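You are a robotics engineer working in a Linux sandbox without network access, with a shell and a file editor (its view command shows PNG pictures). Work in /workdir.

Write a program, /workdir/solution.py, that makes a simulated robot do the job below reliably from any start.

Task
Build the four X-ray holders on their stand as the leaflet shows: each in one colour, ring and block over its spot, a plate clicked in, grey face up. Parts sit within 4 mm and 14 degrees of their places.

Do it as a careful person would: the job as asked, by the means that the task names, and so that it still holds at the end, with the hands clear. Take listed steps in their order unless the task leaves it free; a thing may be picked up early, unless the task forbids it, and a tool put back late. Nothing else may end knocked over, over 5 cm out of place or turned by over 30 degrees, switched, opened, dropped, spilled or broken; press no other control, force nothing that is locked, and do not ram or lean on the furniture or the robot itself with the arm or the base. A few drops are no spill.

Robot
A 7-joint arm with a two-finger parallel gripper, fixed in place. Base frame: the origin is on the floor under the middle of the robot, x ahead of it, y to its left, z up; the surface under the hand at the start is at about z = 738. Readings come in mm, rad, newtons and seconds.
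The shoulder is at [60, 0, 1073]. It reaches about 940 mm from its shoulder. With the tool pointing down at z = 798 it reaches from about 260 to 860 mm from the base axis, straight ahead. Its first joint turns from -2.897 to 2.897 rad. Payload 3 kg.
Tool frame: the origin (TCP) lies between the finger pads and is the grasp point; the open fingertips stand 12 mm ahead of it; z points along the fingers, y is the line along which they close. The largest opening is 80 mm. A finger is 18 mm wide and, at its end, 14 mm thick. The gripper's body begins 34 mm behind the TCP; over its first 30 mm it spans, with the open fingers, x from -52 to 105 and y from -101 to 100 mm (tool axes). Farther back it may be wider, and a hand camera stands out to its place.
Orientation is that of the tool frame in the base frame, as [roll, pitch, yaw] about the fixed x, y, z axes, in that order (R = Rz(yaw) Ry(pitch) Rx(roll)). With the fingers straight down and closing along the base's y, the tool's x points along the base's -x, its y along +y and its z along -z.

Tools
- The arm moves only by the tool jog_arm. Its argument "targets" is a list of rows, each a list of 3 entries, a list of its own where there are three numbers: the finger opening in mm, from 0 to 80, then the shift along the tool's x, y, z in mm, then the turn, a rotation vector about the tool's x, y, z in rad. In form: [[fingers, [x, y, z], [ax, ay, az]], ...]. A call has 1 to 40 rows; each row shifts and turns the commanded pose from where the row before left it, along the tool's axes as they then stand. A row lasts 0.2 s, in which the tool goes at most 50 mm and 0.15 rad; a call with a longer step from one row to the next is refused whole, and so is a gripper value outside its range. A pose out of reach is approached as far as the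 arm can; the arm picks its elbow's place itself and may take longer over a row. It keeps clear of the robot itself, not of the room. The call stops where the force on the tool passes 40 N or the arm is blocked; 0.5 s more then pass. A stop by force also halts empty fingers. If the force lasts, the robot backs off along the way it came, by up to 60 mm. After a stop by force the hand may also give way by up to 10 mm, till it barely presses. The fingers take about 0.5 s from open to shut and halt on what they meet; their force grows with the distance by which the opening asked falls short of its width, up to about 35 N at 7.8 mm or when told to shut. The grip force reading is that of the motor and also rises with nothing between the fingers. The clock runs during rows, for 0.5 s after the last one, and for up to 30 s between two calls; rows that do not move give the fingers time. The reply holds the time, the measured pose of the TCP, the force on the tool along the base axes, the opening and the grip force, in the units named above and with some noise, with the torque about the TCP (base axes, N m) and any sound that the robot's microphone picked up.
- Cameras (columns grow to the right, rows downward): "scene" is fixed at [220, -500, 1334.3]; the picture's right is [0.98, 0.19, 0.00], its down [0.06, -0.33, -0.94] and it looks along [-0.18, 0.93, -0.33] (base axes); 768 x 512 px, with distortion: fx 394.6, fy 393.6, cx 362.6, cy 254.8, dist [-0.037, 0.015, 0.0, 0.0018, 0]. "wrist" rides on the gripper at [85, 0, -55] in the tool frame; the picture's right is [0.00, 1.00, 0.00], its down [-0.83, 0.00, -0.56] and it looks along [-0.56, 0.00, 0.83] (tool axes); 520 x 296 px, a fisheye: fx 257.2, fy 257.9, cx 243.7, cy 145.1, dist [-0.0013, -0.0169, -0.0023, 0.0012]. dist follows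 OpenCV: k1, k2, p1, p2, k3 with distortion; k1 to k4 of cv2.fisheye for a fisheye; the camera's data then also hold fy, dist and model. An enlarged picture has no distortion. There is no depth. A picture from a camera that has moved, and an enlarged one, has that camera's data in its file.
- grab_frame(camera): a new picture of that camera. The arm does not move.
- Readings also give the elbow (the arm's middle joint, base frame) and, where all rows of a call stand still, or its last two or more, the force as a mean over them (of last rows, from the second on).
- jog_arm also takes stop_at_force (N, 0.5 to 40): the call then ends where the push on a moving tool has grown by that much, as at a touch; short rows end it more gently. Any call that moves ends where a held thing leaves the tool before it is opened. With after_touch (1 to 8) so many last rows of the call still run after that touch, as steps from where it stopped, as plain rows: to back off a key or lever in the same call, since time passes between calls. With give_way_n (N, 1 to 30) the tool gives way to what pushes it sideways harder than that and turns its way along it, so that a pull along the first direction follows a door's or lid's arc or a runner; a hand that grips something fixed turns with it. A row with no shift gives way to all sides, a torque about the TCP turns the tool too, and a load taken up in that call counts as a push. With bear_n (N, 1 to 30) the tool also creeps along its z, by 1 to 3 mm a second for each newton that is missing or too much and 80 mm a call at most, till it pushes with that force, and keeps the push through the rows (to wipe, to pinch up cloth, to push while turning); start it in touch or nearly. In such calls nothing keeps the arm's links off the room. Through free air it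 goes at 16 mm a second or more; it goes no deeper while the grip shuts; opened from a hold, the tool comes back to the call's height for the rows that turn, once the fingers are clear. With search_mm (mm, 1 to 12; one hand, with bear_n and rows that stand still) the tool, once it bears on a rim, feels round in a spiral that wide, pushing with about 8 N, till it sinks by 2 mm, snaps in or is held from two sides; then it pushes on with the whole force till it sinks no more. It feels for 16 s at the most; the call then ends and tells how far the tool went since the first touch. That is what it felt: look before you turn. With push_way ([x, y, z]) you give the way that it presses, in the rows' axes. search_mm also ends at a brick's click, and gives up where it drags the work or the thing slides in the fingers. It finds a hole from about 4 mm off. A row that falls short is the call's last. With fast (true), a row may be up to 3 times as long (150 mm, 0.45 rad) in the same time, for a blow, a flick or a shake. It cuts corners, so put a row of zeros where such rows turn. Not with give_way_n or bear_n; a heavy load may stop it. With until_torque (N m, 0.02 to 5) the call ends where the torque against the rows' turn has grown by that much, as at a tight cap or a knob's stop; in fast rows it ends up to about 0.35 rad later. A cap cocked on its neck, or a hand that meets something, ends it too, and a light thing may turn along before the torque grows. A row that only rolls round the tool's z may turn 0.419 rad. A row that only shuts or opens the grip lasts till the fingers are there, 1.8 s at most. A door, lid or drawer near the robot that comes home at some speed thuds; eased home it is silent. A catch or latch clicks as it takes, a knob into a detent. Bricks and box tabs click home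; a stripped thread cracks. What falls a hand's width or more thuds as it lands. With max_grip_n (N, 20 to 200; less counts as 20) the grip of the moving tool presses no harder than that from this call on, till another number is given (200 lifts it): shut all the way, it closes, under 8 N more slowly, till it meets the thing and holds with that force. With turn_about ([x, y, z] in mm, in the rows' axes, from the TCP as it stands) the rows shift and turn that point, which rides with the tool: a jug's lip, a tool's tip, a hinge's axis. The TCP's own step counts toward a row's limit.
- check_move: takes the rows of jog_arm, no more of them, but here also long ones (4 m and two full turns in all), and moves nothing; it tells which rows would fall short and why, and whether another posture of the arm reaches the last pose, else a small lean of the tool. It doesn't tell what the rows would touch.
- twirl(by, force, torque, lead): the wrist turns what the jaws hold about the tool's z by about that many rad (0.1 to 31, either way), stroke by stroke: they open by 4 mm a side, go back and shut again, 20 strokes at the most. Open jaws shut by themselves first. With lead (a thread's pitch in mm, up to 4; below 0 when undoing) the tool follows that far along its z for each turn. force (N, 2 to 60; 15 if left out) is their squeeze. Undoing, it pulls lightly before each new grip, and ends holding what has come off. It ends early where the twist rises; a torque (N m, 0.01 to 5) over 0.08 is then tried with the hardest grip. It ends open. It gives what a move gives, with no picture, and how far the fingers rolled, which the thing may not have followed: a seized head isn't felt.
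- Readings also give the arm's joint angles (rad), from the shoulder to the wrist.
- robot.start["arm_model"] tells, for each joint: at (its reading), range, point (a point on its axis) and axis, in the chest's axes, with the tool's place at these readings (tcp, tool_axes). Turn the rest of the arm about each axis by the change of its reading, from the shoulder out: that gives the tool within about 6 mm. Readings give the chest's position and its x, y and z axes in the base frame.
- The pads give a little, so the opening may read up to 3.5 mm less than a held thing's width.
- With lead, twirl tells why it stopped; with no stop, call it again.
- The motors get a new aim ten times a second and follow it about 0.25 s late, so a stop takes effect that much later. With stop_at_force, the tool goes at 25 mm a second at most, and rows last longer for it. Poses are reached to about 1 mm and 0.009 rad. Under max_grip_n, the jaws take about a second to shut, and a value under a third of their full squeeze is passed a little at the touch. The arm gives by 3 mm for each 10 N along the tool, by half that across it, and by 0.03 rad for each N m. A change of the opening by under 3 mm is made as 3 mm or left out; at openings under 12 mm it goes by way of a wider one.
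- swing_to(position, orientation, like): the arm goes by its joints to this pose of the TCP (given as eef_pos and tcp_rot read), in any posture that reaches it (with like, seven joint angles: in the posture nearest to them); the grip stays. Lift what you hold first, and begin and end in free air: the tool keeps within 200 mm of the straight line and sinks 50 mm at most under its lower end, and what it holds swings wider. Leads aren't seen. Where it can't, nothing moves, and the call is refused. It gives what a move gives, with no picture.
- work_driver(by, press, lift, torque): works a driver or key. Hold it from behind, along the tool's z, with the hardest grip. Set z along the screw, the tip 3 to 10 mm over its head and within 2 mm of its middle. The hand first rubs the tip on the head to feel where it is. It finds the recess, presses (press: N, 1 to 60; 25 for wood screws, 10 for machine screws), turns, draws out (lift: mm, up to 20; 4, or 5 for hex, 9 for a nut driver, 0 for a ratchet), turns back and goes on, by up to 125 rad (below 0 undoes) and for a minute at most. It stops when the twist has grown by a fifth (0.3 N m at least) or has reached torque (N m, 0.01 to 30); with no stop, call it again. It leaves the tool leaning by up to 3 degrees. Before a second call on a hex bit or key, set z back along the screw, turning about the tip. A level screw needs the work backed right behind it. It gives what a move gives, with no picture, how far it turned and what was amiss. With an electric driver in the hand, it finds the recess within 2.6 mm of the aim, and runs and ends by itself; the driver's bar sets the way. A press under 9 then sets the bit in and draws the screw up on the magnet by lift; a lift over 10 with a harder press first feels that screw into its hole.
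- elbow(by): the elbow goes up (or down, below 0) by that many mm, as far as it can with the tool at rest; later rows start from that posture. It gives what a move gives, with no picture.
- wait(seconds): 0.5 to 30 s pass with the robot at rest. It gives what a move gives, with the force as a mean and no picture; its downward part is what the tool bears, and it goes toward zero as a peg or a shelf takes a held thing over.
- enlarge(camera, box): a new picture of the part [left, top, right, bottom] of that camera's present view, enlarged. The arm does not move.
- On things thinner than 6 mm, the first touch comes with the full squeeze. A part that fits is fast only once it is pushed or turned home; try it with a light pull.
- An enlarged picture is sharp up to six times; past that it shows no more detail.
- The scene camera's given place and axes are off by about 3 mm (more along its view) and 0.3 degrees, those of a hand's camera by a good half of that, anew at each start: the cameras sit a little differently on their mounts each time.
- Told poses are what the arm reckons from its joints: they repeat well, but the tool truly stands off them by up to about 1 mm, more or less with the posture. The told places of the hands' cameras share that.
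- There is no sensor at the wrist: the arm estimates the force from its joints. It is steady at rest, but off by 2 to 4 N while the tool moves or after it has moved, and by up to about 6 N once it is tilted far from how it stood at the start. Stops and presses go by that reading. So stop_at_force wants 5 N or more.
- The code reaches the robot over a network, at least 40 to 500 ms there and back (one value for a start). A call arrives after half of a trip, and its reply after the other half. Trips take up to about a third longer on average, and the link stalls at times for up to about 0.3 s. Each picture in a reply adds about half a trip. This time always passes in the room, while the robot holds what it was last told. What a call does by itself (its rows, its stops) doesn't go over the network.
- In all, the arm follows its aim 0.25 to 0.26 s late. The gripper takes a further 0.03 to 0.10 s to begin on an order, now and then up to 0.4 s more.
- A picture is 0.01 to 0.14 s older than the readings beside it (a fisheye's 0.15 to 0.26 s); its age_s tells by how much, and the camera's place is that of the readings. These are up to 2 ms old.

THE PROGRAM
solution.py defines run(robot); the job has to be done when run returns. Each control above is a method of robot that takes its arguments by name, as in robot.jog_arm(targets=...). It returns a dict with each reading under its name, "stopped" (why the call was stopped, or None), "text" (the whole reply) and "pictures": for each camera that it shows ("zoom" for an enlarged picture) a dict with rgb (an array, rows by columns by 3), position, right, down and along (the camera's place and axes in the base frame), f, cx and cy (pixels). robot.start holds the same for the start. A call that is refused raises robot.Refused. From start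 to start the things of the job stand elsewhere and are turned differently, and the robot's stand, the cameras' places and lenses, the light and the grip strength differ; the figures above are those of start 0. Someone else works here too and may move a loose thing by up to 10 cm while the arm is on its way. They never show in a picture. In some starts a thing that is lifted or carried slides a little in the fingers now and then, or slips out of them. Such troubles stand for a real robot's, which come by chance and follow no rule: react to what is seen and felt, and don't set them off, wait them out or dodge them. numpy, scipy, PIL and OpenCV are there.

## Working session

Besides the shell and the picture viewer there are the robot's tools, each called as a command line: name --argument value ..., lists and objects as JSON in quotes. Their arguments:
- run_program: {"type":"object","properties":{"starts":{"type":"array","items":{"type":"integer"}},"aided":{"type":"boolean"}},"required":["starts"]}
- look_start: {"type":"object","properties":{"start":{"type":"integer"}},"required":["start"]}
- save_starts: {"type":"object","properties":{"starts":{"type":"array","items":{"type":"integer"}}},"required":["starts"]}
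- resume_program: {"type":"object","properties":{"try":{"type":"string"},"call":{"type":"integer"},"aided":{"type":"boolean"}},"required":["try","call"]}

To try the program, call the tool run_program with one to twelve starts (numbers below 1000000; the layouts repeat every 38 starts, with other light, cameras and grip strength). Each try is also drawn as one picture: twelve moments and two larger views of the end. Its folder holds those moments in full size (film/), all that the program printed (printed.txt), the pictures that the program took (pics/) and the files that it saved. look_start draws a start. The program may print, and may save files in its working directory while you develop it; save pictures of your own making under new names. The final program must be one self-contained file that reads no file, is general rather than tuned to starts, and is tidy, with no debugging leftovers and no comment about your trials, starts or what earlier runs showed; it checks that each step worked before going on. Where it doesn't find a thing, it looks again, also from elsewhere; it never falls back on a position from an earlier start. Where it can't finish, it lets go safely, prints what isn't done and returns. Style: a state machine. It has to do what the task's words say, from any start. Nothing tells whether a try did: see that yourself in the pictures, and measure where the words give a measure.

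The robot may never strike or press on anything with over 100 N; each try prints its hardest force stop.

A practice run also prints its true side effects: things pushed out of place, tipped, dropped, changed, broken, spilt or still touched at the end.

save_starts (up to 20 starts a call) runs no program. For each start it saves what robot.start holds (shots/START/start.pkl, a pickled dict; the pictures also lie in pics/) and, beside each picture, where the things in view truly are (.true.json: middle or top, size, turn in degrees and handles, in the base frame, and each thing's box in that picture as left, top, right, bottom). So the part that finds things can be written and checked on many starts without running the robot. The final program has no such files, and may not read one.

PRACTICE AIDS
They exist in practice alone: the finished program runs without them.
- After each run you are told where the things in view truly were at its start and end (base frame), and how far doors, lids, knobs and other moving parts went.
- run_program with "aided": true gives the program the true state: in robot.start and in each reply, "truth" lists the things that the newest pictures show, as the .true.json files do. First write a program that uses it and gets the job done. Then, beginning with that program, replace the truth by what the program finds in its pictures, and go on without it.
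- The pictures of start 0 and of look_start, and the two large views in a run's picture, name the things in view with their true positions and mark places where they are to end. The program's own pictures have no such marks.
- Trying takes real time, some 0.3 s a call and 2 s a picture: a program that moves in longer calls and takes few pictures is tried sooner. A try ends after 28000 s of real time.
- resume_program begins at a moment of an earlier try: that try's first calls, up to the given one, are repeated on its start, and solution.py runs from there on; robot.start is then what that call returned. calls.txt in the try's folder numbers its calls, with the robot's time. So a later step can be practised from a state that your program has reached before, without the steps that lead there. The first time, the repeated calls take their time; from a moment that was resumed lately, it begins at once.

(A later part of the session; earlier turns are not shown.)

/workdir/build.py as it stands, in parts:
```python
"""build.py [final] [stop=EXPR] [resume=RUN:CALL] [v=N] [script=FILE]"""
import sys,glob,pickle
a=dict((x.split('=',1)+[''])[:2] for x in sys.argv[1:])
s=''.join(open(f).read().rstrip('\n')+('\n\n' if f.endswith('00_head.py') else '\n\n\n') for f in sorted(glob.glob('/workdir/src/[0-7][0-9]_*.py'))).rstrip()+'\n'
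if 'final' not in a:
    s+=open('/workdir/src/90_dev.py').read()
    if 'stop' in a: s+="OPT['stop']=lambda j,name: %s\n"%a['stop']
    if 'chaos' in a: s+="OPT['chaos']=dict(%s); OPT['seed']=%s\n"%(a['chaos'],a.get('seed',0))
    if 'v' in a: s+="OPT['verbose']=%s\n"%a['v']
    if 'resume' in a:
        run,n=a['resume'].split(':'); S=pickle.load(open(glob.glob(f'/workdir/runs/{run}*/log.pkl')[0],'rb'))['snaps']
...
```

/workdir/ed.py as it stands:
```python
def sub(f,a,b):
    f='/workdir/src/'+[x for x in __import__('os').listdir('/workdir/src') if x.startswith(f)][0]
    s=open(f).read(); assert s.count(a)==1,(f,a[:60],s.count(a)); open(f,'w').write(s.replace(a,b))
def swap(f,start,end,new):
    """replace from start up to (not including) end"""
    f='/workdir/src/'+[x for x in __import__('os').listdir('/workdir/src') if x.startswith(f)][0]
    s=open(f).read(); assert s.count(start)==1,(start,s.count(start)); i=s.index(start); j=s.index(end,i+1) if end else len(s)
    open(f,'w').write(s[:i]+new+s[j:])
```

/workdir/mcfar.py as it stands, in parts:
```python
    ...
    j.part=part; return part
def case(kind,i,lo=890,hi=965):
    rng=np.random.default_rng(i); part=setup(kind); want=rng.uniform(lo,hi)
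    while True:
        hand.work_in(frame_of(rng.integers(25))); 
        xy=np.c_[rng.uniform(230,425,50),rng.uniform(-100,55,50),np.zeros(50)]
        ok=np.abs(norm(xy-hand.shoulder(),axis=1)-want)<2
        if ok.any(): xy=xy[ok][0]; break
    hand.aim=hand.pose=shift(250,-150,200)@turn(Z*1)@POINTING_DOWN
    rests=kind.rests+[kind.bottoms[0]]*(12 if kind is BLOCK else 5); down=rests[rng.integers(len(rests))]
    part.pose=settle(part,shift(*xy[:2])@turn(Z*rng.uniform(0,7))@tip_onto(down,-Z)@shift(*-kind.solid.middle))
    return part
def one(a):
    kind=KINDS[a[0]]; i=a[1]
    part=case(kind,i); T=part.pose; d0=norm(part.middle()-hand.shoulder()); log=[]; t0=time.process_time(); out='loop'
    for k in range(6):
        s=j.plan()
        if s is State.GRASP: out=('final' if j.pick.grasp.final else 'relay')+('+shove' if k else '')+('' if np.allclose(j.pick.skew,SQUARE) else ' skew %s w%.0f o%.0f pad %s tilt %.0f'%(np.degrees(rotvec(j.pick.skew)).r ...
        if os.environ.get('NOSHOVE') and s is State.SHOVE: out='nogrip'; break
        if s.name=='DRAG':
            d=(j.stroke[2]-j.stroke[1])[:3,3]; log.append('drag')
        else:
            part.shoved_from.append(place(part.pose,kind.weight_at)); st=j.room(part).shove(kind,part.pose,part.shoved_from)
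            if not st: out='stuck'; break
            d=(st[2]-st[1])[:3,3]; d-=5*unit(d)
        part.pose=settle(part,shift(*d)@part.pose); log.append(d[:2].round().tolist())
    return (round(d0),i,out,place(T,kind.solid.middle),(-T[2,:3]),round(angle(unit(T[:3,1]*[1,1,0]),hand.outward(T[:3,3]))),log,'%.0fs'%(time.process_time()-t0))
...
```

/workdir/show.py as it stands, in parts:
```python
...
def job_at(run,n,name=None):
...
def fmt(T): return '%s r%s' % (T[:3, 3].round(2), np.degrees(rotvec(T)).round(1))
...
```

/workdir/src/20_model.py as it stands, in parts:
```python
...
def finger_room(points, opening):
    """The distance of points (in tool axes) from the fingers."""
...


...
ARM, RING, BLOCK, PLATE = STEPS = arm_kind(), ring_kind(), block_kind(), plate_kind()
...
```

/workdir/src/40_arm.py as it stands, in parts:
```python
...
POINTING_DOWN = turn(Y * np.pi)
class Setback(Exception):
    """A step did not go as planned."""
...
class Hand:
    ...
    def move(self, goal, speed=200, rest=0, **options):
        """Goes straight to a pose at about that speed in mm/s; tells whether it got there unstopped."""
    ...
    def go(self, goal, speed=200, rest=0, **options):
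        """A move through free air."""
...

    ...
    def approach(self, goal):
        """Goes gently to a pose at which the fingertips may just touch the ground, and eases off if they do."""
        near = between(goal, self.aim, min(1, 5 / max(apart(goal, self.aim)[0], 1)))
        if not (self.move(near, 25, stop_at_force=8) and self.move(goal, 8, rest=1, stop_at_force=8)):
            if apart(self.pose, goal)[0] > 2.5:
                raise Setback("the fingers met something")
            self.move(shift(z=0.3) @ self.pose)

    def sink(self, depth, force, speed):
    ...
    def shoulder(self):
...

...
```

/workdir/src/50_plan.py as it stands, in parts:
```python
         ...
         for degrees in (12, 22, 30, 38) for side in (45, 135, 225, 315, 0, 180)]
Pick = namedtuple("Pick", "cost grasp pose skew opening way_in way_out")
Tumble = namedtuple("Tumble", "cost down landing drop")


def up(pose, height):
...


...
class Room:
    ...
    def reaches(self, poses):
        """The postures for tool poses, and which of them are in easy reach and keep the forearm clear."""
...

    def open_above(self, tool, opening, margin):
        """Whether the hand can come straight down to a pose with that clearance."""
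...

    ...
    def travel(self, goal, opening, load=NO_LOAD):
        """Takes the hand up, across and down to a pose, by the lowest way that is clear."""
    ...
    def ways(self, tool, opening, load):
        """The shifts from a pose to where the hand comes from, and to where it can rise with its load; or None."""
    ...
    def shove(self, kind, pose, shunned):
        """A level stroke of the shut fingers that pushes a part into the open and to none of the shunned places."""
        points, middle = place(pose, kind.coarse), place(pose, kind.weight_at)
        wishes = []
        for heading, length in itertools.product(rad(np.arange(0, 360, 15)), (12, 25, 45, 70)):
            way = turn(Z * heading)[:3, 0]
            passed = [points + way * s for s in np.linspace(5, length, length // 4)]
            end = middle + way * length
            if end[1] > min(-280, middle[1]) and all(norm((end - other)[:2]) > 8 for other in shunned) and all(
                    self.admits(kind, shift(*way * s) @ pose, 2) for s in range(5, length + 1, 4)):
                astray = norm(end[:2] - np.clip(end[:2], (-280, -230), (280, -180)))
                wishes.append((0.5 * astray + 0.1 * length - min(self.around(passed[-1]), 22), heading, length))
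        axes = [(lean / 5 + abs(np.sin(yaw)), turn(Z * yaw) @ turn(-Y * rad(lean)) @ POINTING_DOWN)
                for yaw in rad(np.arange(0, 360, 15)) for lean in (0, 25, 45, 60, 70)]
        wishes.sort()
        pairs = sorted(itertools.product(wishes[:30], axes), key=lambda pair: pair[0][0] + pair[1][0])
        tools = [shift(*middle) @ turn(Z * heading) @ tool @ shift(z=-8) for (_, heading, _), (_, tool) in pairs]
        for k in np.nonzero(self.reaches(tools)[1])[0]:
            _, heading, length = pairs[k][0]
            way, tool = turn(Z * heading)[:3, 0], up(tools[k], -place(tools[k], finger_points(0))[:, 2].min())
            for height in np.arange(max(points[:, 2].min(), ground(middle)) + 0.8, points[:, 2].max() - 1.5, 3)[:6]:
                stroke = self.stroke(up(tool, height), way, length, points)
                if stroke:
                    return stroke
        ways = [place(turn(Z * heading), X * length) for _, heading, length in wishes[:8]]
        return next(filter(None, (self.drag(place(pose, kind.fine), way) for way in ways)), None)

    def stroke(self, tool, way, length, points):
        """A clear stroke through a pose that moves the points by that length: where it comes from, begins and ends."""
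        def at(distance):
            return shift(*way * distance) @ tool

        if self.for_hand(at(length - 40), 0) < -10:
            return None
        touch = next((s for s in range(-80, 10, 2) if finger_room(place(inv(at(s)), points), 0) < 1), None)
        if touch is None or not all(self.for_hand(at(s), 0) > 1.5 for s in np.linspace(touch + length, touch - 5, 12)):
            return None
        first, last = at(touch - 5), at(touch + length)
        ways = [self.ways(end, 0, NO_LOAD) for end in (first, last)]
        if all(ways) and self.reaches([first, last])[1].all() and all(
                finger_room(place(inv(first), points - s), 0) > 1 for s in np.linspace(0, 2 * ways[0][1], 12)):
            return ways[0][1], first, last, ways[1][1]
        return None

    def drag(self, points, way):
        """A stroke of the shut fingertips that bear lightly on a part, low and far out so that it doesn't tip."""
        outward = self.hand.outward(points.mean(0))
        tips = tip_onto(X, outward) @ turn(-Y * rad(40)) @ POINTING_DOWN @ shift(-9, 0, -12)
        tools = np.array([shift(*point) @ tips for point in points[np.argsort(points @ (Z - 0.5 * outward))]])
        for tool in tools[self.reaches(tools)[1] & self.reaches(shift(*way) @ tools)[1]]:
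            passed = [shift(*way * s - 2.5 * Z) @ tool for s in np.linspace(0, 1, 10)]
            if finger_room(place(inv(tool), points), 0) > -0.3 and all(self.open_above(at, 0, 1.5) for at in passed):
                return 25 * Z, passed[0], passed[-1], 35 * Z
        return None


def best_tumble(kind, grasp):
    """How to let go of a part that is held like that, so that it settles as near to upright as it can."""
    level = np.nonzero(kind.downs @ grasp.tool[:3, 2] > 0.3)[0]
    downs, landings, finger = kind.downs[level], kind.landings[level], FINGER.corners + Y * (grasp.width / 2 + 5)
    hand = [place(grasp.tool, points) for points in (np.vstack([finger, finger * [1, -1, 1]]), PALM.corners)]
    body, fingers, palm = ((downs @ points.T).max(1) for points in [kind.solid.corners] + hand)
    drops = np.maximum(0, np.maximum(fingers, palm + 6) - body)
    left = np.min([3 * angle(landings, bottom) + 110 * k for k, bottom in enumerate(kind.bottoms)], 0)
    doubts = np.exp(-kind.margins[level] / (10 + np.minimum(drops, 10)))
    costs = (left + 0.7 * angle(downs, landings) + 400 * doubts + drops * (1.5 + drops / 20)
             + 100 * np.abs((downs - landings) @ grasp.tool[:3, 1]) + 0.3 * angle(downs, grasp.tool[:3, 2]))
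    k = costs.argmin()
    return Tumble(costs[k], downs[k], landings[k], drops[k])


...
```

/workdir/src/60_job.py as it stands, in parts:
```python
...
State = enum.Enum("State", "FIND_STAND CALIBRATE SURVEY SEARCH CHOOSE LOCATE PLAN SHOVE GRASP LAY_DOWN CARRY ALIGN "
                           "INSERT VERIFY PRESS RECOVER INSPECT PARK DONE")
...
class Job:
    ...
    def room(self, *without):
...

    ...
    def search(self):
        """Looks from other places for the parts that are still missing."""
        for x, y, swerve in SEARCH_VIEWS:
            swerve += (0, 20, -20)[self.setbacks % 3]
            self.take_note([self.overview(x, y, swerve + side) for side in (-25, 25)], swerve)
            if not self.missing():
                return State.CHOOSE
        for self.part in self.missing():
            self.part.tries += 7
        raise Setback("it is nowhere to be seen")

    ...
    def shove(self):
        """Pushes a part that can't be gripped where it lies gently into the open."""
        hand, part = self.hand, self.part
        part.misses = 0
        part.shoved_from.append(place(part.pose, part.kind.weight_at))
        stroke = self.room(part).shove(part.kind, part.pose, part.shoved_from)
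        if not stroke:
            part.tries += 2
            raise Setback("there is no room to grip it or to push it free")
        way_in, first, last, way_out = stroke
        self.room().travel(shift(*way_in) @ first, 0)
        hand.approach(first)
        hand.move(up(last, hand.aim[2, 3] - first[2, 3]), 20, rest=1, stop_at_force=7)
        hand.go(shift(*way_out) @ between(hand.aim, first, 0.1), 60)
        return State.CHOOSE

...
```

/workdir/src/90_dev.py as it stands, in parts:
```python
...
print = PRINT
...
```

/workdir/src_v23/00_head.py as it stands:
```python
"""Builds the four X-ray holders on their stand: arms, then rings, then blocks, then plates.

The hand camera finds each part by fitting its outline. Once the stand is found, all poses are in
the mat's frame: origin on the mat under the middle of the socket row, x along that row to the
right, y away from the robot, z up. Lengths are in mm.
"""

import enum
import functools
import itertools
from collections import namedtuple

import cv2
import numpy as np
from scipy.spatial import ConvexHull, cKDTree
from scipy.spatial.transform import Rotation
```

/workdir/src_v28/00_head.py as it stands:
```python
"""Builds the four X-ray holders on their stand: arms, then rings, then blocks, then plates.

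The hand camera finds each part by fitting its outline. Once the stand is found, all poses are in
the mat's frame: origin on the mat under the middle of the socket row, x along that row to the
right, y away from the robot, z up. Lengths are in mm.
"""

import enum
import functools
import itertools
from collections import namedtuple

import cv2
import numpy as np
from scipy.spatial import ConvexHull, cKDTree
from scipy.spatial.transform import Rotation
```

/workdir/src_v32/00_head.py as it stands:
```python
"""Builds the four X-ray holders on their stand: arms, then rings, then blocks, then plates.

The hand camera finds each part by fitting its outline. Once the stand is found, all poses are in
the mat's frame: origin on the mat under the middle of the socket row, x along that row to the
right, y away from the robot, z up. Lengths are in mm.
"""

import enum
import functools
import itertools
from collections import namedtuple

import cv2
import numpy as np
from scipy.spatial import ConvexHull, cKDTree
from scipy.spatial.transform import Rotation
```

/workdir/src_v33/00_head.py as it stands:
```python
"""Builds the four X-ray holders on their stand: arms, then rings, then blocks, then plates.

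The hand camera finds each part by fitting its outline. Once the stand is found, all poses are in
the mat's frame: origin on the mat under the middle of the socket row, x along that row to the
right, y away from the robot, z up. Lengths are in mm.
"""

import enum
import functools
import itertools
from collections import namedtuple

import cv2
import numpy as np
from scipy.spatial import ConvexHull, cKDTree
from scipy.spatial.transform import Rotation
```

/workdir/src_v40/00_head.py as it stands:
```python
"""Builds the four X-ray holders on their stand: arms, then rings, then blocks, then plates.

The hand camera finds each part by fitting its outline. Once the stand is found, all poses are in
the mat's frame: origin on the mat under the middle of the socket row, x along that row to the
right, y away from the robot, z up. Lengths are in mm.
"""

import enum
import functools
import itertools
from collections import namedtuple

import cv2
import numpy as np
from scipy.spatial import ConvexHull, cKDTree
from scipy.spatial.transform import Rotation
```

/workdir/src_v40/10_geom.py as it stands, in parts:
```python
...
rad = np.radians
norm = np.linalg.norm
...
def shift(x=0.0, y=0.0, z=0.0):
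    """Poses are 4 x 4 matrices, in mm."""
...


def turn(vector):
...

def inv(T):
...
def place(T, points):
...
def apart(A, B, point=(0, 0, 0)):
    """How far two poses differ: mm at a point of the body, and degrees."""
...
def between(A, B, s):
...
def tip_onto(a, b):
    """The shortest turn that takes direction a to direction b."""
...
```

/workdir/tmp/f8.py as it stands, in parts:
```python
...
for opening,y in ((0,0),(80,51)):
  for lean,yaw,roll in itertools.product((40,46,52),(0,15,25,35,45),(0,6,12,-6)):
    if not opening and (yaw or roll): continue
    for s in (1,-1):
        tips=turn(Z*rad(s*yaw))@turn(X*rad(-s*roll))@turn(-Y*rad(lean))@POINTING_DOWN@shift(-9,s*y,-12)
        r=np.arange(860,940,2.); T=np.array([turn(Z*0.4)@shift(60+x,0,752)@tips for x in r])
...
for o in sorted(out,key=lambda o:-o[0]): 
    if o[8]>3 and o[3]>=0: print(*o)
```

```bash
cd /workdir && export OMP_NUM_THREADS=1 OPENBLAS_NUM_THREADS=1 && sed -i 's/if o\[8\]>3 and o\[3\]>=0/if o[3]>=0/' tmp/f8.py && ./py tmp/f8.py | head -70
```

```text
970 80 52 45 12 True -21.9 -2.3 -43.4 [ 0.24  1.52  0.52  0.72  0.59  0.33 -1.69]
968 80 46 45 12 True -21.9 -2.3 -32.6 [ 0.28  1.49  0.42  0.74  0.45  0.34 -1.48]
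968 80 52 35 12 True -21.9 -2.3 -43.4 [ 0.28  1.55  0.53  0.72  0.42  0.14 -1.43]
966 80 40 45 12 True -21.9 -2.3 -21.6 [ 0.32  1.47  0.31  0.72  0.33  0.38 -1.27]
966 80 46 35 12 True -21.9 -2.3 -32.6 [ 0.33  1.51  0.37  0.73  0.3   0.2  -1.17]
966 80 52 35 0 True 0.0 0.0 -30.6 [ 0.26  1.5   0.49  0.73  0.54  0.32 -1.35]
966 80 52 35 6 True -11.0 -1.1 -37.2 [ 0.26  1.51  0.52  0.75  0.49  0.22 -1.41]
966 80 52 45 6 True -11.0 -1.1 -37.2 [ 0.23  1.48  0.49  0.75  0.61  0.41 -1.61]
964 80 46 35 6 True -11.0 -1.1 -26.2 [ 0.3   1.48  0.39  0.75  0.37  0.28 -1.17]
964 80 46 45 6 True -11.0 -1.1 -26.2 [ 0.26  1.46  0.41  0.74  0.48  0.43 -1.42]
962 80 40 35 12 True -21.9 -2.3 -21.6 [ 0.37  1.47  0.24  0.75  0.21  0.27 -0.96]
962 80 46 35 0 True 0.0 0.0 -19.5 [ 0.29  1.47  0.39  0.73  0.43  0.38 -1.16]
962 80 52 25 0 True 0.0 0.0 -30.6 [ 0.29  1.52  0.5   0.74  0.37  0.14 -1.07]
962 80 52 25 6 True -11.0 -1.1 -37.2 [ 0.31  1.54  0.47  0.74  0.26  0.07 -1.02]
962 80 52 25 -6 True 9.5 -0.4 -26.5 [ 0.27  1.5   0.5   0.73  0.47  0.23 -1.09]
962 80 52 35 -6 True 9.5 -0.4 -26.5 [ 0.24  1.47  0.49  0.74  0.59  0.4  -1.31]
962 80 52 45 0 True 0.0 0.0 -30.6 [ 0.21  1.47  0.47  0.75  0.62  0.5  -1.53]
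960 80 40 35 6 True -11.0 -1.1 -15.1 [ 0.34  1.45  0.28  0.74  0.28  0.36 -0.99]
960 80 40 45 6 True -11.0 -1.1 -15.1 [ 0.3   1.44  0.32  0.75  0.37  0.47 -1.26]
960 80 46 25 0 True 0.0 0.0 -19.5 [ 0.33  1.49  0.35  0.73  0.3   0.25 -0.87]
960 80 46 25 6 True -11.0 -1.1 -26.2 [ 0.36  1.5   0.3   0.74  0.22  0.17 -0.81]
960 80 46 25 12 True -21.9 -2.3 -32.6 [ 0.4   1.52  0.22  0.72  0.13  0.1  -0.73]
960 80 52 25 12 True -21.9 -2.3 -43.4 [ 0.33  1.56  0.42  0.74  0.14 -0.01 -0.94]
958 80 46 25 -6 True 9.5 -0.4 -15.6 [ 0.31  1.47  0.38  0.73  0.38  0.32 -0.9 ]
958 80 46 35 -6 True 9.5 -0.4 -15.6 [ 0.27  1.45  0.4   0.73  0.48  0.47 -1.13]
958 80 46 45 0 True 0.0 0.0 -19.5 [ 0.25  1.44  0.4   0.75  0.51  0.53 -1.37]
957 80 40 25 6 True -11.0 -1.1 -15.1 [ 0.4   1.47  0.19  0.73  0.16  0.28 -0.66]
957 80 40 25 12 True -21.9 -2.3 -21.6 [ 0.44  1.48  0.11  0.74  0.08  0.21 -0.58]
957 80 40 35 0 True 0.0 0.0 -8.3 [ 0.32  1.44  0.3   0.74  0.34  0.45 -1.  ]
957 80 52 15 0 True 0.0 0.0 -30.6 [ 0.36  1.54  0.35  0.72  0.15  0.03 -0.59]
957 80 52 15 -6 True 9.5 -0.4 -26.5 [ 0.31  1.52  0.45  0.75  0.25  0.07 -0.71]
957 80 52 45 -6 True 9.5 -0.4 -26.5 [ 0.2   1.45  0.46  0.75  0.63  0.59 -1.46]
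955 80 40 25 0 True 0.0 0.0 -8.3 [ 0.36  1.45  0.25  0.74  0.24  0.34 -0.72]
955 80 40 45 0 True 0.0 0.0 -8.3 [ 0.28  1.43  0.32  0.73  0.41  0.58 -1.23]
955 80 46 15 0 True 0.0 0.0 -19.5 [ 0.4   1.49  0.22  0.73  0.15  0.15 -0.47]
955 80 46 15 -6 True 9.5 -0.4 -15.6 [ 0.36  1.48  0.31  0.73  0.24  0.2  -0.57]
953 80 40 25 -6 True 9.5 -0.4 -4.4 [ 0.33  1.44  0.29  0.73  0.32  0.42 -0.76]
953 80 46 15 6 True -11.0 -1.1 -26.2 [ 0.44  1.5   0.11  0.75  0.06  0.1  -0.36]
953 80 46 45 -6 True 9.5 -0.4 -15.6 [ 0.23  1.43  0.39  0.73  0.53  0.63 -1.32]
953 80 52 15 6 True -11.0 -1.1 -37.2 [ 0.4   1.53  0.22  0.76  0.05 -0.04 -0.46]
951 80 40 35 -6 True 9.5 -0.4 -4.4 [ 0.29  1.42  0.32  0.75  0.4   0.54 -1.01]
951 80 46 15 12 True -21.9 -2.3 -32.6 [ 0.5   1.51 -0.03  0.75 -0.02  0.06 -0.23]
951 80 52 15 12 True -21.9 -2.3 -43.4 [ 0.47  1.54  0.04  0.75  0.01 -0.07 -0.32]
949 80 40 15 0 True 0.0 0.0 -8.3 [ 0.42  1.45  0.14  0.75  0.12  0.27 -0.38]
949 80 40 15 6 True -11.0 -1.1 -15.1 [ 0.46  1.46  0.05  0.75  0.04  0.23 -0.28]
949 80 40 15 12 True -21.9 -2.3 -21.6 [ 0.51  1.49 -0.06  0.73 -0.05  0.21 -0.17]
949 80 40 15 -6 True 9.5 -0.4 -4.4 [ 0.38  1.44  0.22  0.74  0.21  0.32 -0.47]
947 80 40 45 -6 True 9.5 -0.4 -4.4 [ 0.26  1.42  0.33  0.72  0.45  0.69 -1.19]
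947 80 46 0 -6 True -0.4 9.5 -15.6 [ 0.41  1.49 -0.09  0.72 -0.06  0.13  0.05]
947 80 52 0 -6 True -0.4 9.5 -26.5 [ 0.41  1.52 -0.11  0.74 -0.03 -0.02  0.04]
945 0 46 0 0 True 0.0 0.0 -19.5 [ 0.44  1.49 -0.03  0.73 -0.02  0.12  0.07]
945 0 46 0 0 True 0.0 0.0 -19.5 [ 0.44  1.49 -0.03  0.73 -0.02  0.12  0.07]
945 0 52 0 0 True 0.0 0.0 -30.6 [ 0.45  1.52 -0.06  0.74 -0.01 -0.03  0.09]
945 0 52 0 0 True 0.0 0.0 -30.6 [ 0.45  1.52 -0.06  0.74 -0.01 -0.03  0.09]
945 80 46 0 0 True 0.0 0.0 -19.5 [ 0.35  1.5   0.04  0.73  0.02  0.12 -0.08]
945 80 52 0 0 True 0.0 0.0 -30.6 [ 0.34  1.52  0.07  0.74  0.02 -0.03 -0.1 ]
945 80 52 0 -6 True 9.5 -0.4 -26.5 [ 0.48  1.52 -0.    0.73 -0.   -0.02  0.13]
943 80 46 0 6 True -1.1 -11.0 -26.2 [ 0.3   1.51  0.17  0.72  0.11  0.12 -0.22]
943 80 46 0 -6 True 9.5 -0.4 -15.6 [0.47 1.48 0.03 0.75 0.01 0.11 0.09]
943 80 52 0 0 True 0.0 0.0 -30.6 [ 0.55  1.53 -0.18  0.73 -0.05 -0.01  0.28]
943 80 52 0 6 True -1.1 -11.0 -37.2 [ 0.28  1.54  0.25  0.74  0.07 -0.02 -0.25]
941 0 40 0 0 True 0.0 0.0 -8.3 [ 0.44  1.47 -0.02  0.72 -0.02  0.26  0.06]
941 0 40 0 0 True 0.0 0.0 -8.3 [ 0.44  1.47 -0.02  0.72 -0.02  0.26  0.06]
941 80 40 0 -6 True -0.4 9.5 -4.4 [ 0.41  1.44 -0.08  0.75 -0.07  0.25  0.04]
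941 80 46 0 0 True 0.0 0.0 -19.5 [ 0.53  1.48 -0.11  0.75 -0.07  0.11  0.23]
941 80 52 0 6 True -11.0 -1.1 -37.2 [ 0.61  1.54 -0.34  0.73 -0.12  0.    0.43]
941 80 52 0 12 True -2.3 -21.9 -43.4 [ 0.21  1.56  0.42  0.74  0.14 -0.01 -0.41]
940 80 40 0 0 True 0.0 0.0 -8.3 [ 0.36  1.45  0.03  0.76  0.02  0.24 -0.07]
940 80 40 0 -6 True 9.5 -0.4 -4.4 [0.47 1.45 0.04 0.74 0.03 0.25 0.07]
940 80 46 0 6 True -11.0 -1.1 -26.2 [ 0.58  1.5  -0.24  0.74 -0.15  0.13  0.35]
```

```bash
cd /workdir && export OMP_NUM_THREADS=1 OPENBLAS_NUM_THREADS=1 && sed -i 's/@POINTING_DOWN@shift(-9,s\*y,-12)/@POINTING_DOWN@turn(Z*np.pi)@shift(9,-s*y,-12)/; s/if o\[3\]>=0/if o[8]>0/; s/(0,6,12,-6)/(0,-4,-8)/; s/(40,46,52)/(40,44,48)/' tmp/f8.py && ./py tmp/f8.py | head -90
```

```text
962 80 48 -25 0 True 0.0 -0.0 6.9 [ 0.55  1.49 -0.41  0.74 -0.37  0.25 -2.12]
962 80 48 -35 0 True 0.0 -0.0 6.9 [ 0.59  1.46 -0.43  0.75 -0.49  0.4  -1.85]
960 80 44 -35 0 True 0.0 0.0 11.9 [ 0.56  1.45 -0.37  0.73 -0.42  0.44 -1.97]
960 80 48 -25 -4 True 6.3 -0.2 9.2 [ 0.56  1.47 -0.42  0.75 -0.42  0.3  -2.1 ]
960 80 48 -35 -4 True 6.3 -0.2 9.2 [ 0.6   1.46 -0.43  0.74 -0.52  0.46 -1.88]
960 80 48 45 0 True -0.0 -0.0 6.9 [0.24 1.45 0.42 0.74 0.54 0.52 1.72]
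958 80 44 -25 0 True 0.0 0.0 11.9 [ 0.53  1.46 -0.34  0.76 -0.32  0.3  -2.23]
958 80 44 -25 -4 True 6.3 -0.2 14.2 [ 0.54  1.46 -0.35  0.73 -0.36  0.37 -2.22]
958 80 44 45 0 True -0.0 -0.0 11.9 [0.27 1.44 0.36 0.72 0.49 0.56 1.82]
958 80 48 -25 -8 True 12.7 -0.5 11.5 [ 0.58  1.46 -0.43  0.76 -0.47  0.35 -2.1 ]
958 80 48 -45 0 True 0.0 -0.0 6.9 [ 0.63  1.45 -0.42  0.74 -0.55  0.57 -1.67]
957 80 40 -25 0 True 0.0 0.0 16.8 [ 0.5   1.45 -0.27  0.72 -0.27  0.38 -2.33]
957 80 40 -35 0 True 0.0 0.0 16.8 [ 0.54  1.43 -0.31  0.74 -0.36  0.49 -2.07]
957 80 44 -25 -8 True 12.7 -0.5 16.5 [ 0.55  1.46 -0.37  0.72 -0.41  0.42 -2.21]
957 80 44 -35 -4 True 6.3 -0.2 14.2 [ 0.58  1.44 -0.37  0.74 -0.46  0.5  -1.98]
957 80 44 -45 0 True 0.0 0.0 11.9 [ 0.6   1.44 -0.37  0.73 -0.49  0.6  -1.77]
957 80 48 -15 0 True 0.0 -0.0 6.9 [ 0.49  1.5  -0.31  0.75 -0.2   0.12 -2.49]
957 80 48 -15 -4 True 6.3 -0.2 9.2 [ 0.52  1.49 -0.36  0.75 -0.27  0.16 -2.44]
957 80 48 -15 -8 True 12.7 -0.5 11.5 [ 0.54  1.48 -0.4   0.75 -0.33  0.21 -2.39]
957 80 48 -35 -8 True 12.7 -0.5 11.5 [ 0.61  1.44 -0.43  0.74 -0.55  0.52 -1.91]
957 80 48 45 -4 True -0.2 6.3 9.2 [0.23 1.44 0.42 0.74 0.56 0.58 1.76]
955 80 40 45 0 True 0.0 -0.0 16.8 [0.31 1.42 0.26 0.73 0.49 0.59 1.89]
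955 80 44 -15 0 True 0.0 0.0 11.9 [ 0.47  1.47 -0.23  0.74 -0.18  0.21 -2.58]
955 80 44 -15 -4 True 6.3 -0.2 14.2 [ 0.49  1.47 -0.28  0.74 -0.24  0.25 -2.53]
955 80 44 -15 -8 True 12.7 -0.5 16.5 [ 0.51  1.47 -0.32  0.73 -0.3   0.29 -2.49]
955 80 48 15 0 True -0.0 -0.0 6.9 [ 0.32  1.52  0.35  0.75 -0.12  0.1  -3.49]
955 80 48 -45 -4 True 6.3 -0.2 9.2 [ 0.63  1.45 -0.41  0.73 -0.56  0.64 -1.72]
953 80 40 -25 -4 True 6.3 -0.2 19.1 [ 0.52  1.43 -0.29  0.76 -0.33  0.42 -2.3 ]
953 80 40 -35 -4 True 6.3 -0.2 19.1 [ 0.56  1.42 -0.32  0.73 -0.4   0.55 -2.07]
953 80 40 -45 0 True 0.0 0.0 16.8 [ 0.58  1.42 -0.33  0.74 -0.43  0.62 -1.85]
953 80 44 15 0 True -0.0 -0.0 11.9 [ 0.35  1.49  0.28  0.75 -0.06  0.18 -3.47]
953 80 44 15 -4 True -0.2 6.3 14.2 [ 0.31  1.49  0.37  0.75 -0.06  0.21 -3.51]
953 80 44 -35 -8 True 12.7 -0.5 16.5 [ 0.59  1.43 -0.38  0.74 -0.49  0.57 -2.  ]
953 80 44 45 -4 True -0.2 6.3 14.2 [0.26 1.42 0.35 0.74 0.53 0.61 1.84]
953 80 48 15 -4 True -0.2 6.3 9.2 [ 0.27  1.5   0.45  0.79 -0.15  0.11 -3.51]
951 80 40 -15 0 True 0.0 0.0 16.8 [ 0.45  1.45 -0.18  0.75 -0.16  0.28 -2.65]
951 80 40 -15 -4 True 6.3 -0.2 19.1 [ 0.48  1.45 -0.23  0.74 -0.22  0.33 -2.6 ]
951 80 40 -25 -8 True 12.7 -0.5 21.3 [ 0.54  1.43 -0.31  0.74 -0.37  0.48 -2.29]
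951 80 44 -45 -4 True 6.3 -0.2 14.2 [ 0.61  1.42 -0.37  0.74 -0.51  0.66 -1.8 ]
951 80 48 45 -8 True -0.5 12.7 11.5 [0.21 1.43 0.41 0.75 0.58 0.64 1.79]
949 80 40 15 0 True 0.0 -0.0 16.8 [ 0.38  1.45  0.22  0.76 -0.02  0.26 -3.46]
949 80 40 15 -4 True -0.2 6.3 19.1 [ 0.34  1.46  0.31  0.75 -0.02  0.29 -3.49]
949 80 40 -15 -8 True 12.7 -0.5 21.3 [ 0.5   1.43 -0.27  0.76 -0.28  0.36 -2.55]
949 80 40 45 -4 True -0.2 6.3 19.1 [0.3  1.4  0.26 0.73 0.52 0.66 1.91]
949 80 48 -45 -8 True 12.7 -0.5 11.5 [ 0.65  1.43 -0.41  0.73 -0.58  0.7  -1.76]
947 80 40 -35 -8 True 12.7 -0.5 21.3 [ 0.58  1.4  -0.33  0.76 -0.44  0.6  -2.07]
947 80 40 -45 -4 True 6.3 -0.2 19.1 [ 0.59  1.41 -0.33  0.74 -0.45  0.69 -1.88]
947 80 44 15 -8 True -0.5 12.7 16.5 [ 0.24  1.45  0.47  0.85 -0.1   0.2  -3.52]
947 80 44 45 -8 True -0.5 12.7 16.5 [0.25 1.41 0.33 0.75 0.57 0.68 1.86]
947 80 48 0 -4 True 6.3 -0.2 9.2 [ 0.39  1.5  -0.05  0.72 -0.03  0.08 -3.14]
947 80 48 0 -8 True 12.7 -0.5 11.5 [ 0.43  1.49 -0.15  0.75 -0.08  0.07 -3.05]
947 80 48 15 -8 True -0.5 12.7 11.5 [ 0.2   1.47  0.55  0.88 -0.18  0.1  -3.51]
945 0 48 0 0 True 0.0 0.0 6.9 [ 0.44  1.5  -0.04  0.74 -0.02  0.06 -3.06]
945 0 48 0 0 True 0.0 0.0 6.9 [ 0.44  1.5  -0.04  0.74 -0.02  0.06 -3.06]
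945 80 40 15 -8 True -0.5 12.7 21.3 [ 0.28  1.43  0.4   0.81 -0.03  0.3  -3.52]
945 80 44 0 -4 True 6.3 -0.2 14.2 [ 0.39  1.48 -0.05  0.73 -0.03  0.17 -3.14]
945 80 44 0 -8 True 12.7 -0.5 16.5 [ 0.42  1.47 -0.13  0.75 -0.09  0.16 -3.05]
945 80 44 -45 -8 True 12.7 -0.5 16.5 [ 0.63  1.42 -0.37  0.73 -0.52  0.73 -1.83]
945 80 48 0 0 True 0.0 -0.0 6.9 [ 0.35  1.5   0.05  0.74  0.02  0.07 -3.23]
945 80 48 0 -8 True -0.5 12.7 11.5 [ 0.46  1.49  0.07  0.74  0.03  0.07 -3.08]
943 0 44 0 0 True 0.0 0.0 11.9 [ 0.44  1.47 -0.03  0.75 -0.02  0.15 -3.08]
943 0 44 0 0 True 0.0 0.0 11.9 [ 0.44  1.47 -0.03  0.75 -0.02  0.15 -3.08]
943 80 40 0 -8 True 12.7 -0.5 21.3 [ 0.42  1.46 -0.11  0.72 -0.09  0.27 -3.06]
943 80 40 45 -8 True -0.5 12.7 21.3 [0.29 1.4  0.26 0.73 0.55 0.73 1.93]
943 80 44 0 0 True 0.0 0.0 11.9 [ 0.35  1.48  0.04  0.74  0.02  0.15 -3.22]
943 80 44 0 -8 True -0.5 12.7 16.5 [ 0.45  1.47  0.07  0.74  0.05  0.16 -3.1 ]
943 80 48 0 0 True -0.0 -0.0 6.9 [ 0.53  1.51 -0.13  0.72 -0.07  0.08 -2.9 ]
943 80 48 0 -4 True -0.2 6.3 9.2 [ 0.49  1.49 -0.03  0.75 -0.02  0.06 -2.99]
941 0 40 0 0 True 0.0 -0.0 16.8 [ 0.44  1.47 -0.02  0.72 -0.02  0.26 -3.08]
941 0 40 0 0 True 0.0 -0.0 16.8 [ 0.44  1.47 -0.02  0.72 -0.02  0.26 -3.08]
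941 80 40 0 -4 True 6.3 -0.2 19.1 [ 0.39  1.45 -0.04  0.74 -0.04  0.25 -3.13]
941 80 40 -45 -8 True 12.7 -0.5 21.3 [ 0.61  1.41 -0.33  0.72 -0.47  0.76 -1.91]
941 80 44 0 0 True -0.0 -0.0 11.9 [ 0.52  1.48 -0.09  0.73 -0.06  0.17 -2.93]
941 80 44 0 -4 True -0.2 6.3 14.2 [ 0.49  1.47 -0.01  0.76 -0.01  0.15 -3.01]
940 80 40 0 0 True 0.0 0.0 16.8 [ 0.36  1.45  0.03  0.76  0.02  0.24 -3.21]
940 80 40 0 -4 True -0.2 6.3 19.1 [ 0.48  1.46  0.    0.73  0.    0.25 -3.03]
940 80 40 0 -8 True -0.5 12.7 21.3 [ 0.45  1.44  0.07  0.76  0.06  0.24 -3.11]
938 80 40 0 0 True 0.0 -0.0 16.8 [ 0.51  1.46 -0.07  0.74 -0.06  0.25 -2.96]
```

```bash
cd /workdir && export OMP_NUM_THREADS=1 OPENBLAS_NUM_THREADS=1 && cat > tmp/e.py <<'E'
from ed import *
sub('50','''Tumble = namedtuple("Tumble", "cost down landing drop")
''','''Tumble = namedtuple("Tumble", "cost down landing drop")
Stroke = namedtuple("Stroke", "first last opening way_in way_out")
''')
sub('50','''Pick = namedtuple(''','''DRAGGING_TIPS = [(turn(-Y * rad(40)) @ POINTING_DOWN @ shift(-9, 0, -12), 0)] + [
    (turn(Z * rad(swerve)) @ turn(-Y * rad(46)) @ turn(X * np.pi) @ shift(9, -50 * np.sign(swerve), -12), 80)
    for swerve in (-28, 45)]
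Pick = namedtuple(''')
swap('50','''        ways = [place(turn(Z * heading), X * length) for''','''    def stroke(''','''        ways = [place(turn(Z * heading), X * length) for _, heading, length in wishes[:8]]
        return next(filter(None, (self.drag(kind, pose, way, *tips) for tips in DRAGGING_TIPS for way in ways)), None)

''')
sub('50','''        """A clear stroke through a pose that moves the points by that length: where it comes from, begins and ends."""''','''        """A clear stroke through a pose that moves the points by that length."""''')
sub('50','return ways[0][1], first, last, ways[1][1]','return Stroke(first, last, 0, ways[0][1], ways[1][1])')
swap('50','    def drag(self','def best_tumble','''    def drag(self, kind, pose, way, tips, opening):
        """A stroke of a fingertip that bears lightly on a part, low and far out so that it doesn't tip."""
        points, spots = place(pose, kind.fine), place(pose, kind.coarse)
        outward = self.hand.outward(points.mean(0))
        spots = spots[np.argsort(spots @ (Z - 0.5 * outward))]
        tools = np.array([shift(*spot) for spot in spots]) @ tip_onto(X, outward) @ tips
        for tool in tools[self.reaches(tools)[1] & self.reaches(shift(*way) @ tools)[1]]:
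            passed = [shift(*way * s - 2.5 * Z) @ tool for s in np.linspace(0, 1, 10)]
            if finger_room(place(inv(tool), points), opening) > -0.3 and all(
                    self.open_above(at, opening, 1.5) for at in passed):
                return Stroke(passed[0], passed[-1], opening, 25 * Z, 35 * Z)
        return None


''')
swap('60','        way_in, first, last, way_out = stroke\n','        return State.CHOOSE','''        self.room().travel(shift(*stroke.way_in) @ stroke.first, stroke.opening)
        hand.approach(stroke.first)
        hand.move(up(stroke.last, hand.aim[2, 3] - stroke.first[2, 3]), 20, rest=1, stop_at_force=7)
        hand.go(shift(*stroke.way_out) @ between(hand.aim, stroke.first, 0.1), 60)
''')
sub('40','''            if apart(self.pose, goal)[0] > 2.5:
                raise Setback("the fingers met something")
            self.move(shift(z=0.3) @ self.pose)
''','''            short = apart(self.pose, goal)[0]
            if short > 5:
                raise Setback("the fingers met something")
            self.move(shift(z=0.3) @ between(goal, self.pose, 2.5 / max(short, 2.5)))
''')
E
./py tmp/e.py; awk 'length>120' src/[0-7]*.py; sed -i 's/d=(st\[2\]-st\[1\])\[:3,3\]; d-=5\*unit(d)/d=(st.last-st.first)[:3,3]; d-=5*unit(d); log.append("o%d t%.0f"%(st.opening,tilt(st.first)))/; s/def case(kind,i,lo=890,hi=965)/def case(kind,i,lo=int(os.environ.get("LO",890)),hi=int(os.environ.get("HI",965)))/; s/rng.uniform(230,425,50),rng.uniform(-100,55,50)/rng.uniform(230,425+(hi>965)*50,50),rng.uniform(-100,55+(hi>965)*60,50)/' mcfar.py
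cat > tmp/f9.py <<'E'
from show import *
np.set_printoptions(precision=2,suppress=True,linewidth=200)
j=job_at('042_start114',274,'PLAN'); t=time.time(); st=j.room(j.part).shove(RING,j.part.pose,[]); print(time.time()-t)
print(fmt(st.first),fmt(st.last),st.opening,j.hand.reaches([st.first,st.last]))
for y in (50,-50): c=place(st.first,[-9,y,12]); print(c,place(inv(j.part.pose),c),norm(c-j.hand.shoulder()))
E
./py tmp/f9.py; python3 build.py resume=042_start114:262 v=2 "stop=name=='VERIFY'"
```

```text
7.626271963119507
[361.16 -30.42  20.31] r[ -84.  -111.   -35.7] [343.49 -48.1   20.31] r[ -84.  -111.   -35.7] 80 (array([[0.07, 1.43, 0.39, 0.74, 0.52, 0.59, 1.74],
       [0.01, 1.28, 0.44, 1.03, 0.58, 0.46, 1.64]]), array([ True,  True]))
[408.64 -14.55   5.5 ] [ 3.93 -6.   15.5 ] 955.9266010377745
[312.4 -41.7   5.5] [ 98.81 -37.59  15.5 ] 890.6014904746675
resume 262 CHOOSE
1943 lines
```

resume_program --try "042_start114" --call 262 --aided true

```text
start 114: the program ran to its end; ended at 529 s after 67 calls; force stops 0; side effects: none; picture: runs/043_start114/film.png
truly, at the start (base frame, mm): teal collared arm middle [525.0, 470.0, 820.0], turned -45.0 degrees; teal aiming ring middle [789.0, 370.0, 767.0], turned -45.0 degrees; teal holder block middle [669.0, 149.0, 759.0], turned -69.0 degrees; orange collared arm middle [473.0, 417.0, 820.0], turned -45.0 degrees; orange aiming ring middle [461.0, 748.0, 767.0], turned -38.0 degrees; orange holder block middle [689.0, 277.0, 764.0], turned 27.0 degrees; purple collared arm middle [479.0, 516.0, 820.0], turned -45.0 degrees; purple aiming ring middle [884.0, 251.0, 763.0], turned -177.0 degrees; purple holder block middle [347.0, 537.0, 764.0], turned -41.0 degrees; green collared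 arm middle [426.0, 463.0, 820.0], turned -45.0 degrees; green aiming ring middle [438.0, 629.0, 767.0], turned 81.0 degrees; green holder block middle [300.0, 608.0, 764.0], turned -87.0 degrees; sleeved plate middle [589.0, 407.0, 768.0], turned -45.0 degrees; sleeved plate middle [533.0, 350.0, 768.0], turned -45.0 degrees; sleeved plate middle [643.0, 354.0, 768.0], turned -45.0 degrees; sleeved plate middle [586.0, 297.0, 768.0], turned -45.0 degrees
truly, at the end (base frame, mm): teal collared arm middle [571.0, 612.0, 834.0], turned -45.0 degrees; teal aiming ring middle [549.0, 590.0, 832.0], turned -45.0 degrees; orange collared arm middle [627.0, 557.0, 834.0], turned -45.0 degrees; orange aiming ring middle [461.0, 748.0, 767.0], turned -38.0 degrees; purple collared arm middle [682.0, 502.0, 834.0], turned -45.0 degrees; purple holder block middle [347.0, 537.0, 764.0], turned -41.0 degrees; green collared arm middle [737.0, 447.0, 834.0], turned -45.0 degrees; green aiming ring middle [716.0, 425.0, 832.0], turned -45.0 degrees; green holder block middle [300.0, 608.0, 764.0], turned -87.0 degrees; sleeved plate middle [589.0, 407.0, 768.0], turned -45.0 degrees; sleeved plate middle [533.0, 350.0, 768.0], turned -45.0 degrees; sleeved plate middle [643.0, 354.0, 768.0], turned -45.0 degrees; holder stand middle [635.0, 510.0, 783.0], turned -45.0 degrees; leaflet middle [782.0, 644.0, 880.0], turned -48.0 degrees; work board middle [575.0, 449.0, 767.0], turned -45.0 degrees; linen tub middle [506.0, 941.0, 790.0], turned -45.0 degrees
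STOPPED by dev
```

```bash
cd /workdir && cut -c1-200 runs/043_start114/detail.txt | head -60; python3 build.py resume=042_start114:262 v=2 "stop=name=='VERIFY' and j.part.colour=='purple'"
```

```text
    #264 swing_to t417.2 at [351.1 -88.8 128.2] F[-1.3  1.3  0.3] w36.3  
    #265 jog_arm t419.1 at [351.2 -88.8 128. ] F[-1.5  1.3  0.5] w79.9  
    #267 swing_to t421.3 at [ 387.  -108.1  113.6] F[ 0.8 -0.1  0.4] w79.9  
    #268 jog_arm t422.7 at [ 387.  -108.   113.6] F[0.8 0.2 0.6] w79.9  
    #270 swing_to t426.1 at [386.  -67.3 107.8] F[ 1.3 -0.5  0.1] w79.9  
    #271 jog_arm t427.6 at [386.  -67.4 108.1] F[ 1.3 -0.6  0.2] w79.9  
    #273 swing_to t429.1 at [ 400.  -108.   138.7] F[1.5 0.5 0.4] w79.9  
    #274 jog_arm t430.6 at [ 400.1 -107.9  138.4] F[0.9 0.5 0.6] w79.9  
LOCATE the purple holder's ring calls 263-275 t431 cpu 1.8
    fit purple ring pics [2, 1] x2 share 0.97 n332 [415.39 -17.14 -11.38] r[   0.1   -0.  -145.6]
    fit purple ring pics [2] x9 share 0.96 n137 [415.74 -20.71  -8.76] r[   0.2   -0.8 -146.5]
    fit purple ring pics [4, 3] x1 share 0.96 n390 [415.42 -17.37 -11.28] r[   0.2   -0.1 -145.8]
    TRUTH [397.8   8.5  -1.1] tilt 0 mine [398.3   7.8  -1. ]
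PLAN the purple holder's ring calls 275-275 t431 cpu 4.1
    #276 swing_to t446.9 at [361.5 -30.1  60.2] F[ 3.   0.8 -0.4] w79.9  
    #277 jog_arm t448.4 at [361.1 -30.6  45.2] F[ 2.3  1.6 -1.1] w79.9  
    #278 jog_arm t449.9 at [361.2 -30.6  25.5] F[ 2.   2.1 -0.6] w79.9  
    #279 jog_arm t451.6 at [361.5 -30.6  21. ] F[2.6 2.5 0.8] w80.1  
    #280 jog_arm t453.9 at [344.2 -48.2  20.8] F[3.  1.8 2.2] w80.1  
    #281 jog_arm t455.1 at [345.  -46.2  54.6] F[ 2.8  2.4 -0.5] w79.9  
SHOVE the purple holder's ring calls 275-281 t455 cpu 7.7
    #282 swing_to t457.7 at [174.4 -54.  184.2] F[-0.8  1.6  0.4] w79.9  
    #283 jog_arm t459.2 at [174.6 -54.  183.4] F[-1.   2.3  0.3] w79.9  
    #285 swing_to t461.6 at [214.1 -69.9 131.6] F[-0.4  0.6  0.4] w79.9  
    #286 jog_arm t463.1 at [214.1 -70.  131.4] F[-0.8  0.5  0.4] w79.9  
LOCATE the teal holder's ring calls 281-287 t463 cpu 0.3
    fit teal ring pics [6, 5] x1 share 0.96 n427 [207.88  12.    -0.77] r[-0.  -0.3 -0. ]
    TRUTH [207.5 -18.2   8.9] tilt 0 mine [207.8 -18.5   9. ]
PLAN the teal holder's ring calls 287-287 t463 cpu 0.5
    pick cost 20.0 opening 20 tilt 0 pad [ 13.9 -60.1   9. ] dir [ 0.  0. -1.] tumble True skew [0. 0. 0.]
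    #288 swing_to t466.5 at [221.2 -47.8 120.2] F[-0.7 -0.1  0.9] w79.9  
    #289 jog_arm t468.2 at [221.2 -47.8  56.7] F[ 0.1 -0.4  2.2] w20.0  
    #291 jog_arm t471.0 at [221.8 -47.9  17. ] F[-1.2  0.6  0.3] w20.0  
    #292 jog_arm t472.7 at [221.5 -47.8  11.6] F[-0.4 -0.1  0.6] w20.0  
    #293 jog_arm t474.1 at [221.5 -47.8  11.7] F[-0.4  0.   0.5] w5.5  
    #294 jog_arm t475.6 at [221.7 -47.7  46.8] F[ 0.1 -0.8  0.1] w5.5  
GRASP the teal holder's ring calls 287-294 t476 cpu 0.2
    fit teal ring pics [7] x1 share 0.99 n215 [207.73  11.64  -0.35] r[-0.1  0.  -0.1]
    #295 wait t476.8 at [221.7 -47.7  46.6] F[-0.1 -1.1  0.4] w5.5  
    #297 jog_arm t478.7 at [221.6 -48.   89.5] F[-0.  -0.4 -0.7] w5.3  
    #298 swing_to t481.8 at [ 192.5 -262.8   90.3] F[0.1 1.4 0.3] w5.3  
    #299 jog_arm t483.4 at [ 192.6 -262.4   37. ] F[0.3 0.4 0.7] w5.3  
    #300 jog_arm t485.1 at [ 192.5 -262.7   17.1] F[-0.4  0.   1.6] w5.3  
    #301 jog_arm t486.8 at [ 192.7 -262.8   13.2] F[0.5 0.4 0.6] w5.3  
    #302 jog_arm t488.2 at [ 192.9 -262.8   13.3] F[ 0.7 -0.1  0.7] w15.4  
    #303 jog_arm t489.5 at [ 193.  -262.6   57.7] F[-0.5  0.2 -0.2] w15.4  
LAY_DOWN the teal holder's ring calls 294-303 t490 cpu 0.8
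    fit teal ring pics [8] x1 share 1.00 n146 [207.75  12.11  34.17] r[-0.4  0.1 -0.2]
    #304 swing_to t492.2 at [ 188.8 -255.6  141.1] F[-0.3  0.1 -0.9] w15.4  
    #305 jog_arm t494.2 at [ 188.8 -255.8  140.9] F[-0.4  0.3 -1.2] w80.1  
    #307 swing_to t496.4 at [ 208.9 -247.5  140.7] F[-1.2 -0.6  0.6] w80.1  
    #308 jog_arm t497.9 at [ 208.9 -247.4  140.9] F[-1.3 -0.3  0.6] w80.1  
LOCATE the teal holder's ring calls 303-309 t498 cpu 0.3
    fit teal ring pics [10, 9] x1 share 0.94 n433 [ 199.95 -201.39   -0.78] r[ -0.3  -0.1 -19.7]
    TRUTH [ 190.2 -229.5    8.9] tilt 0 mine [ 189.7 -230.     9. ]
PLAN the teal holder's ring calls 309-309 t498 cpu 0.8
    pick cost 4.0 opening 26 tilt 6 pad [ 0.   1.1 17. ] dir [ 0.    0.1  -0.99] tumble False skew [0. 0. 0.]
    #310 swing_to t501.4 at [ 198.1 -204.7   64.4] F[-0.1  0.2  0.3] w80.1  
    #311 jog_arm t503.3 at [ 198.2 -204.7   64.5] F[0.4 0.2 0.5] w26.4  
    #313 jog_arm t506.0 at [ 199.7 -201.4   24.1] F[-0.1  0.5  1.9] w26.4  
resume 262 CHOOSE
1943 lines
```

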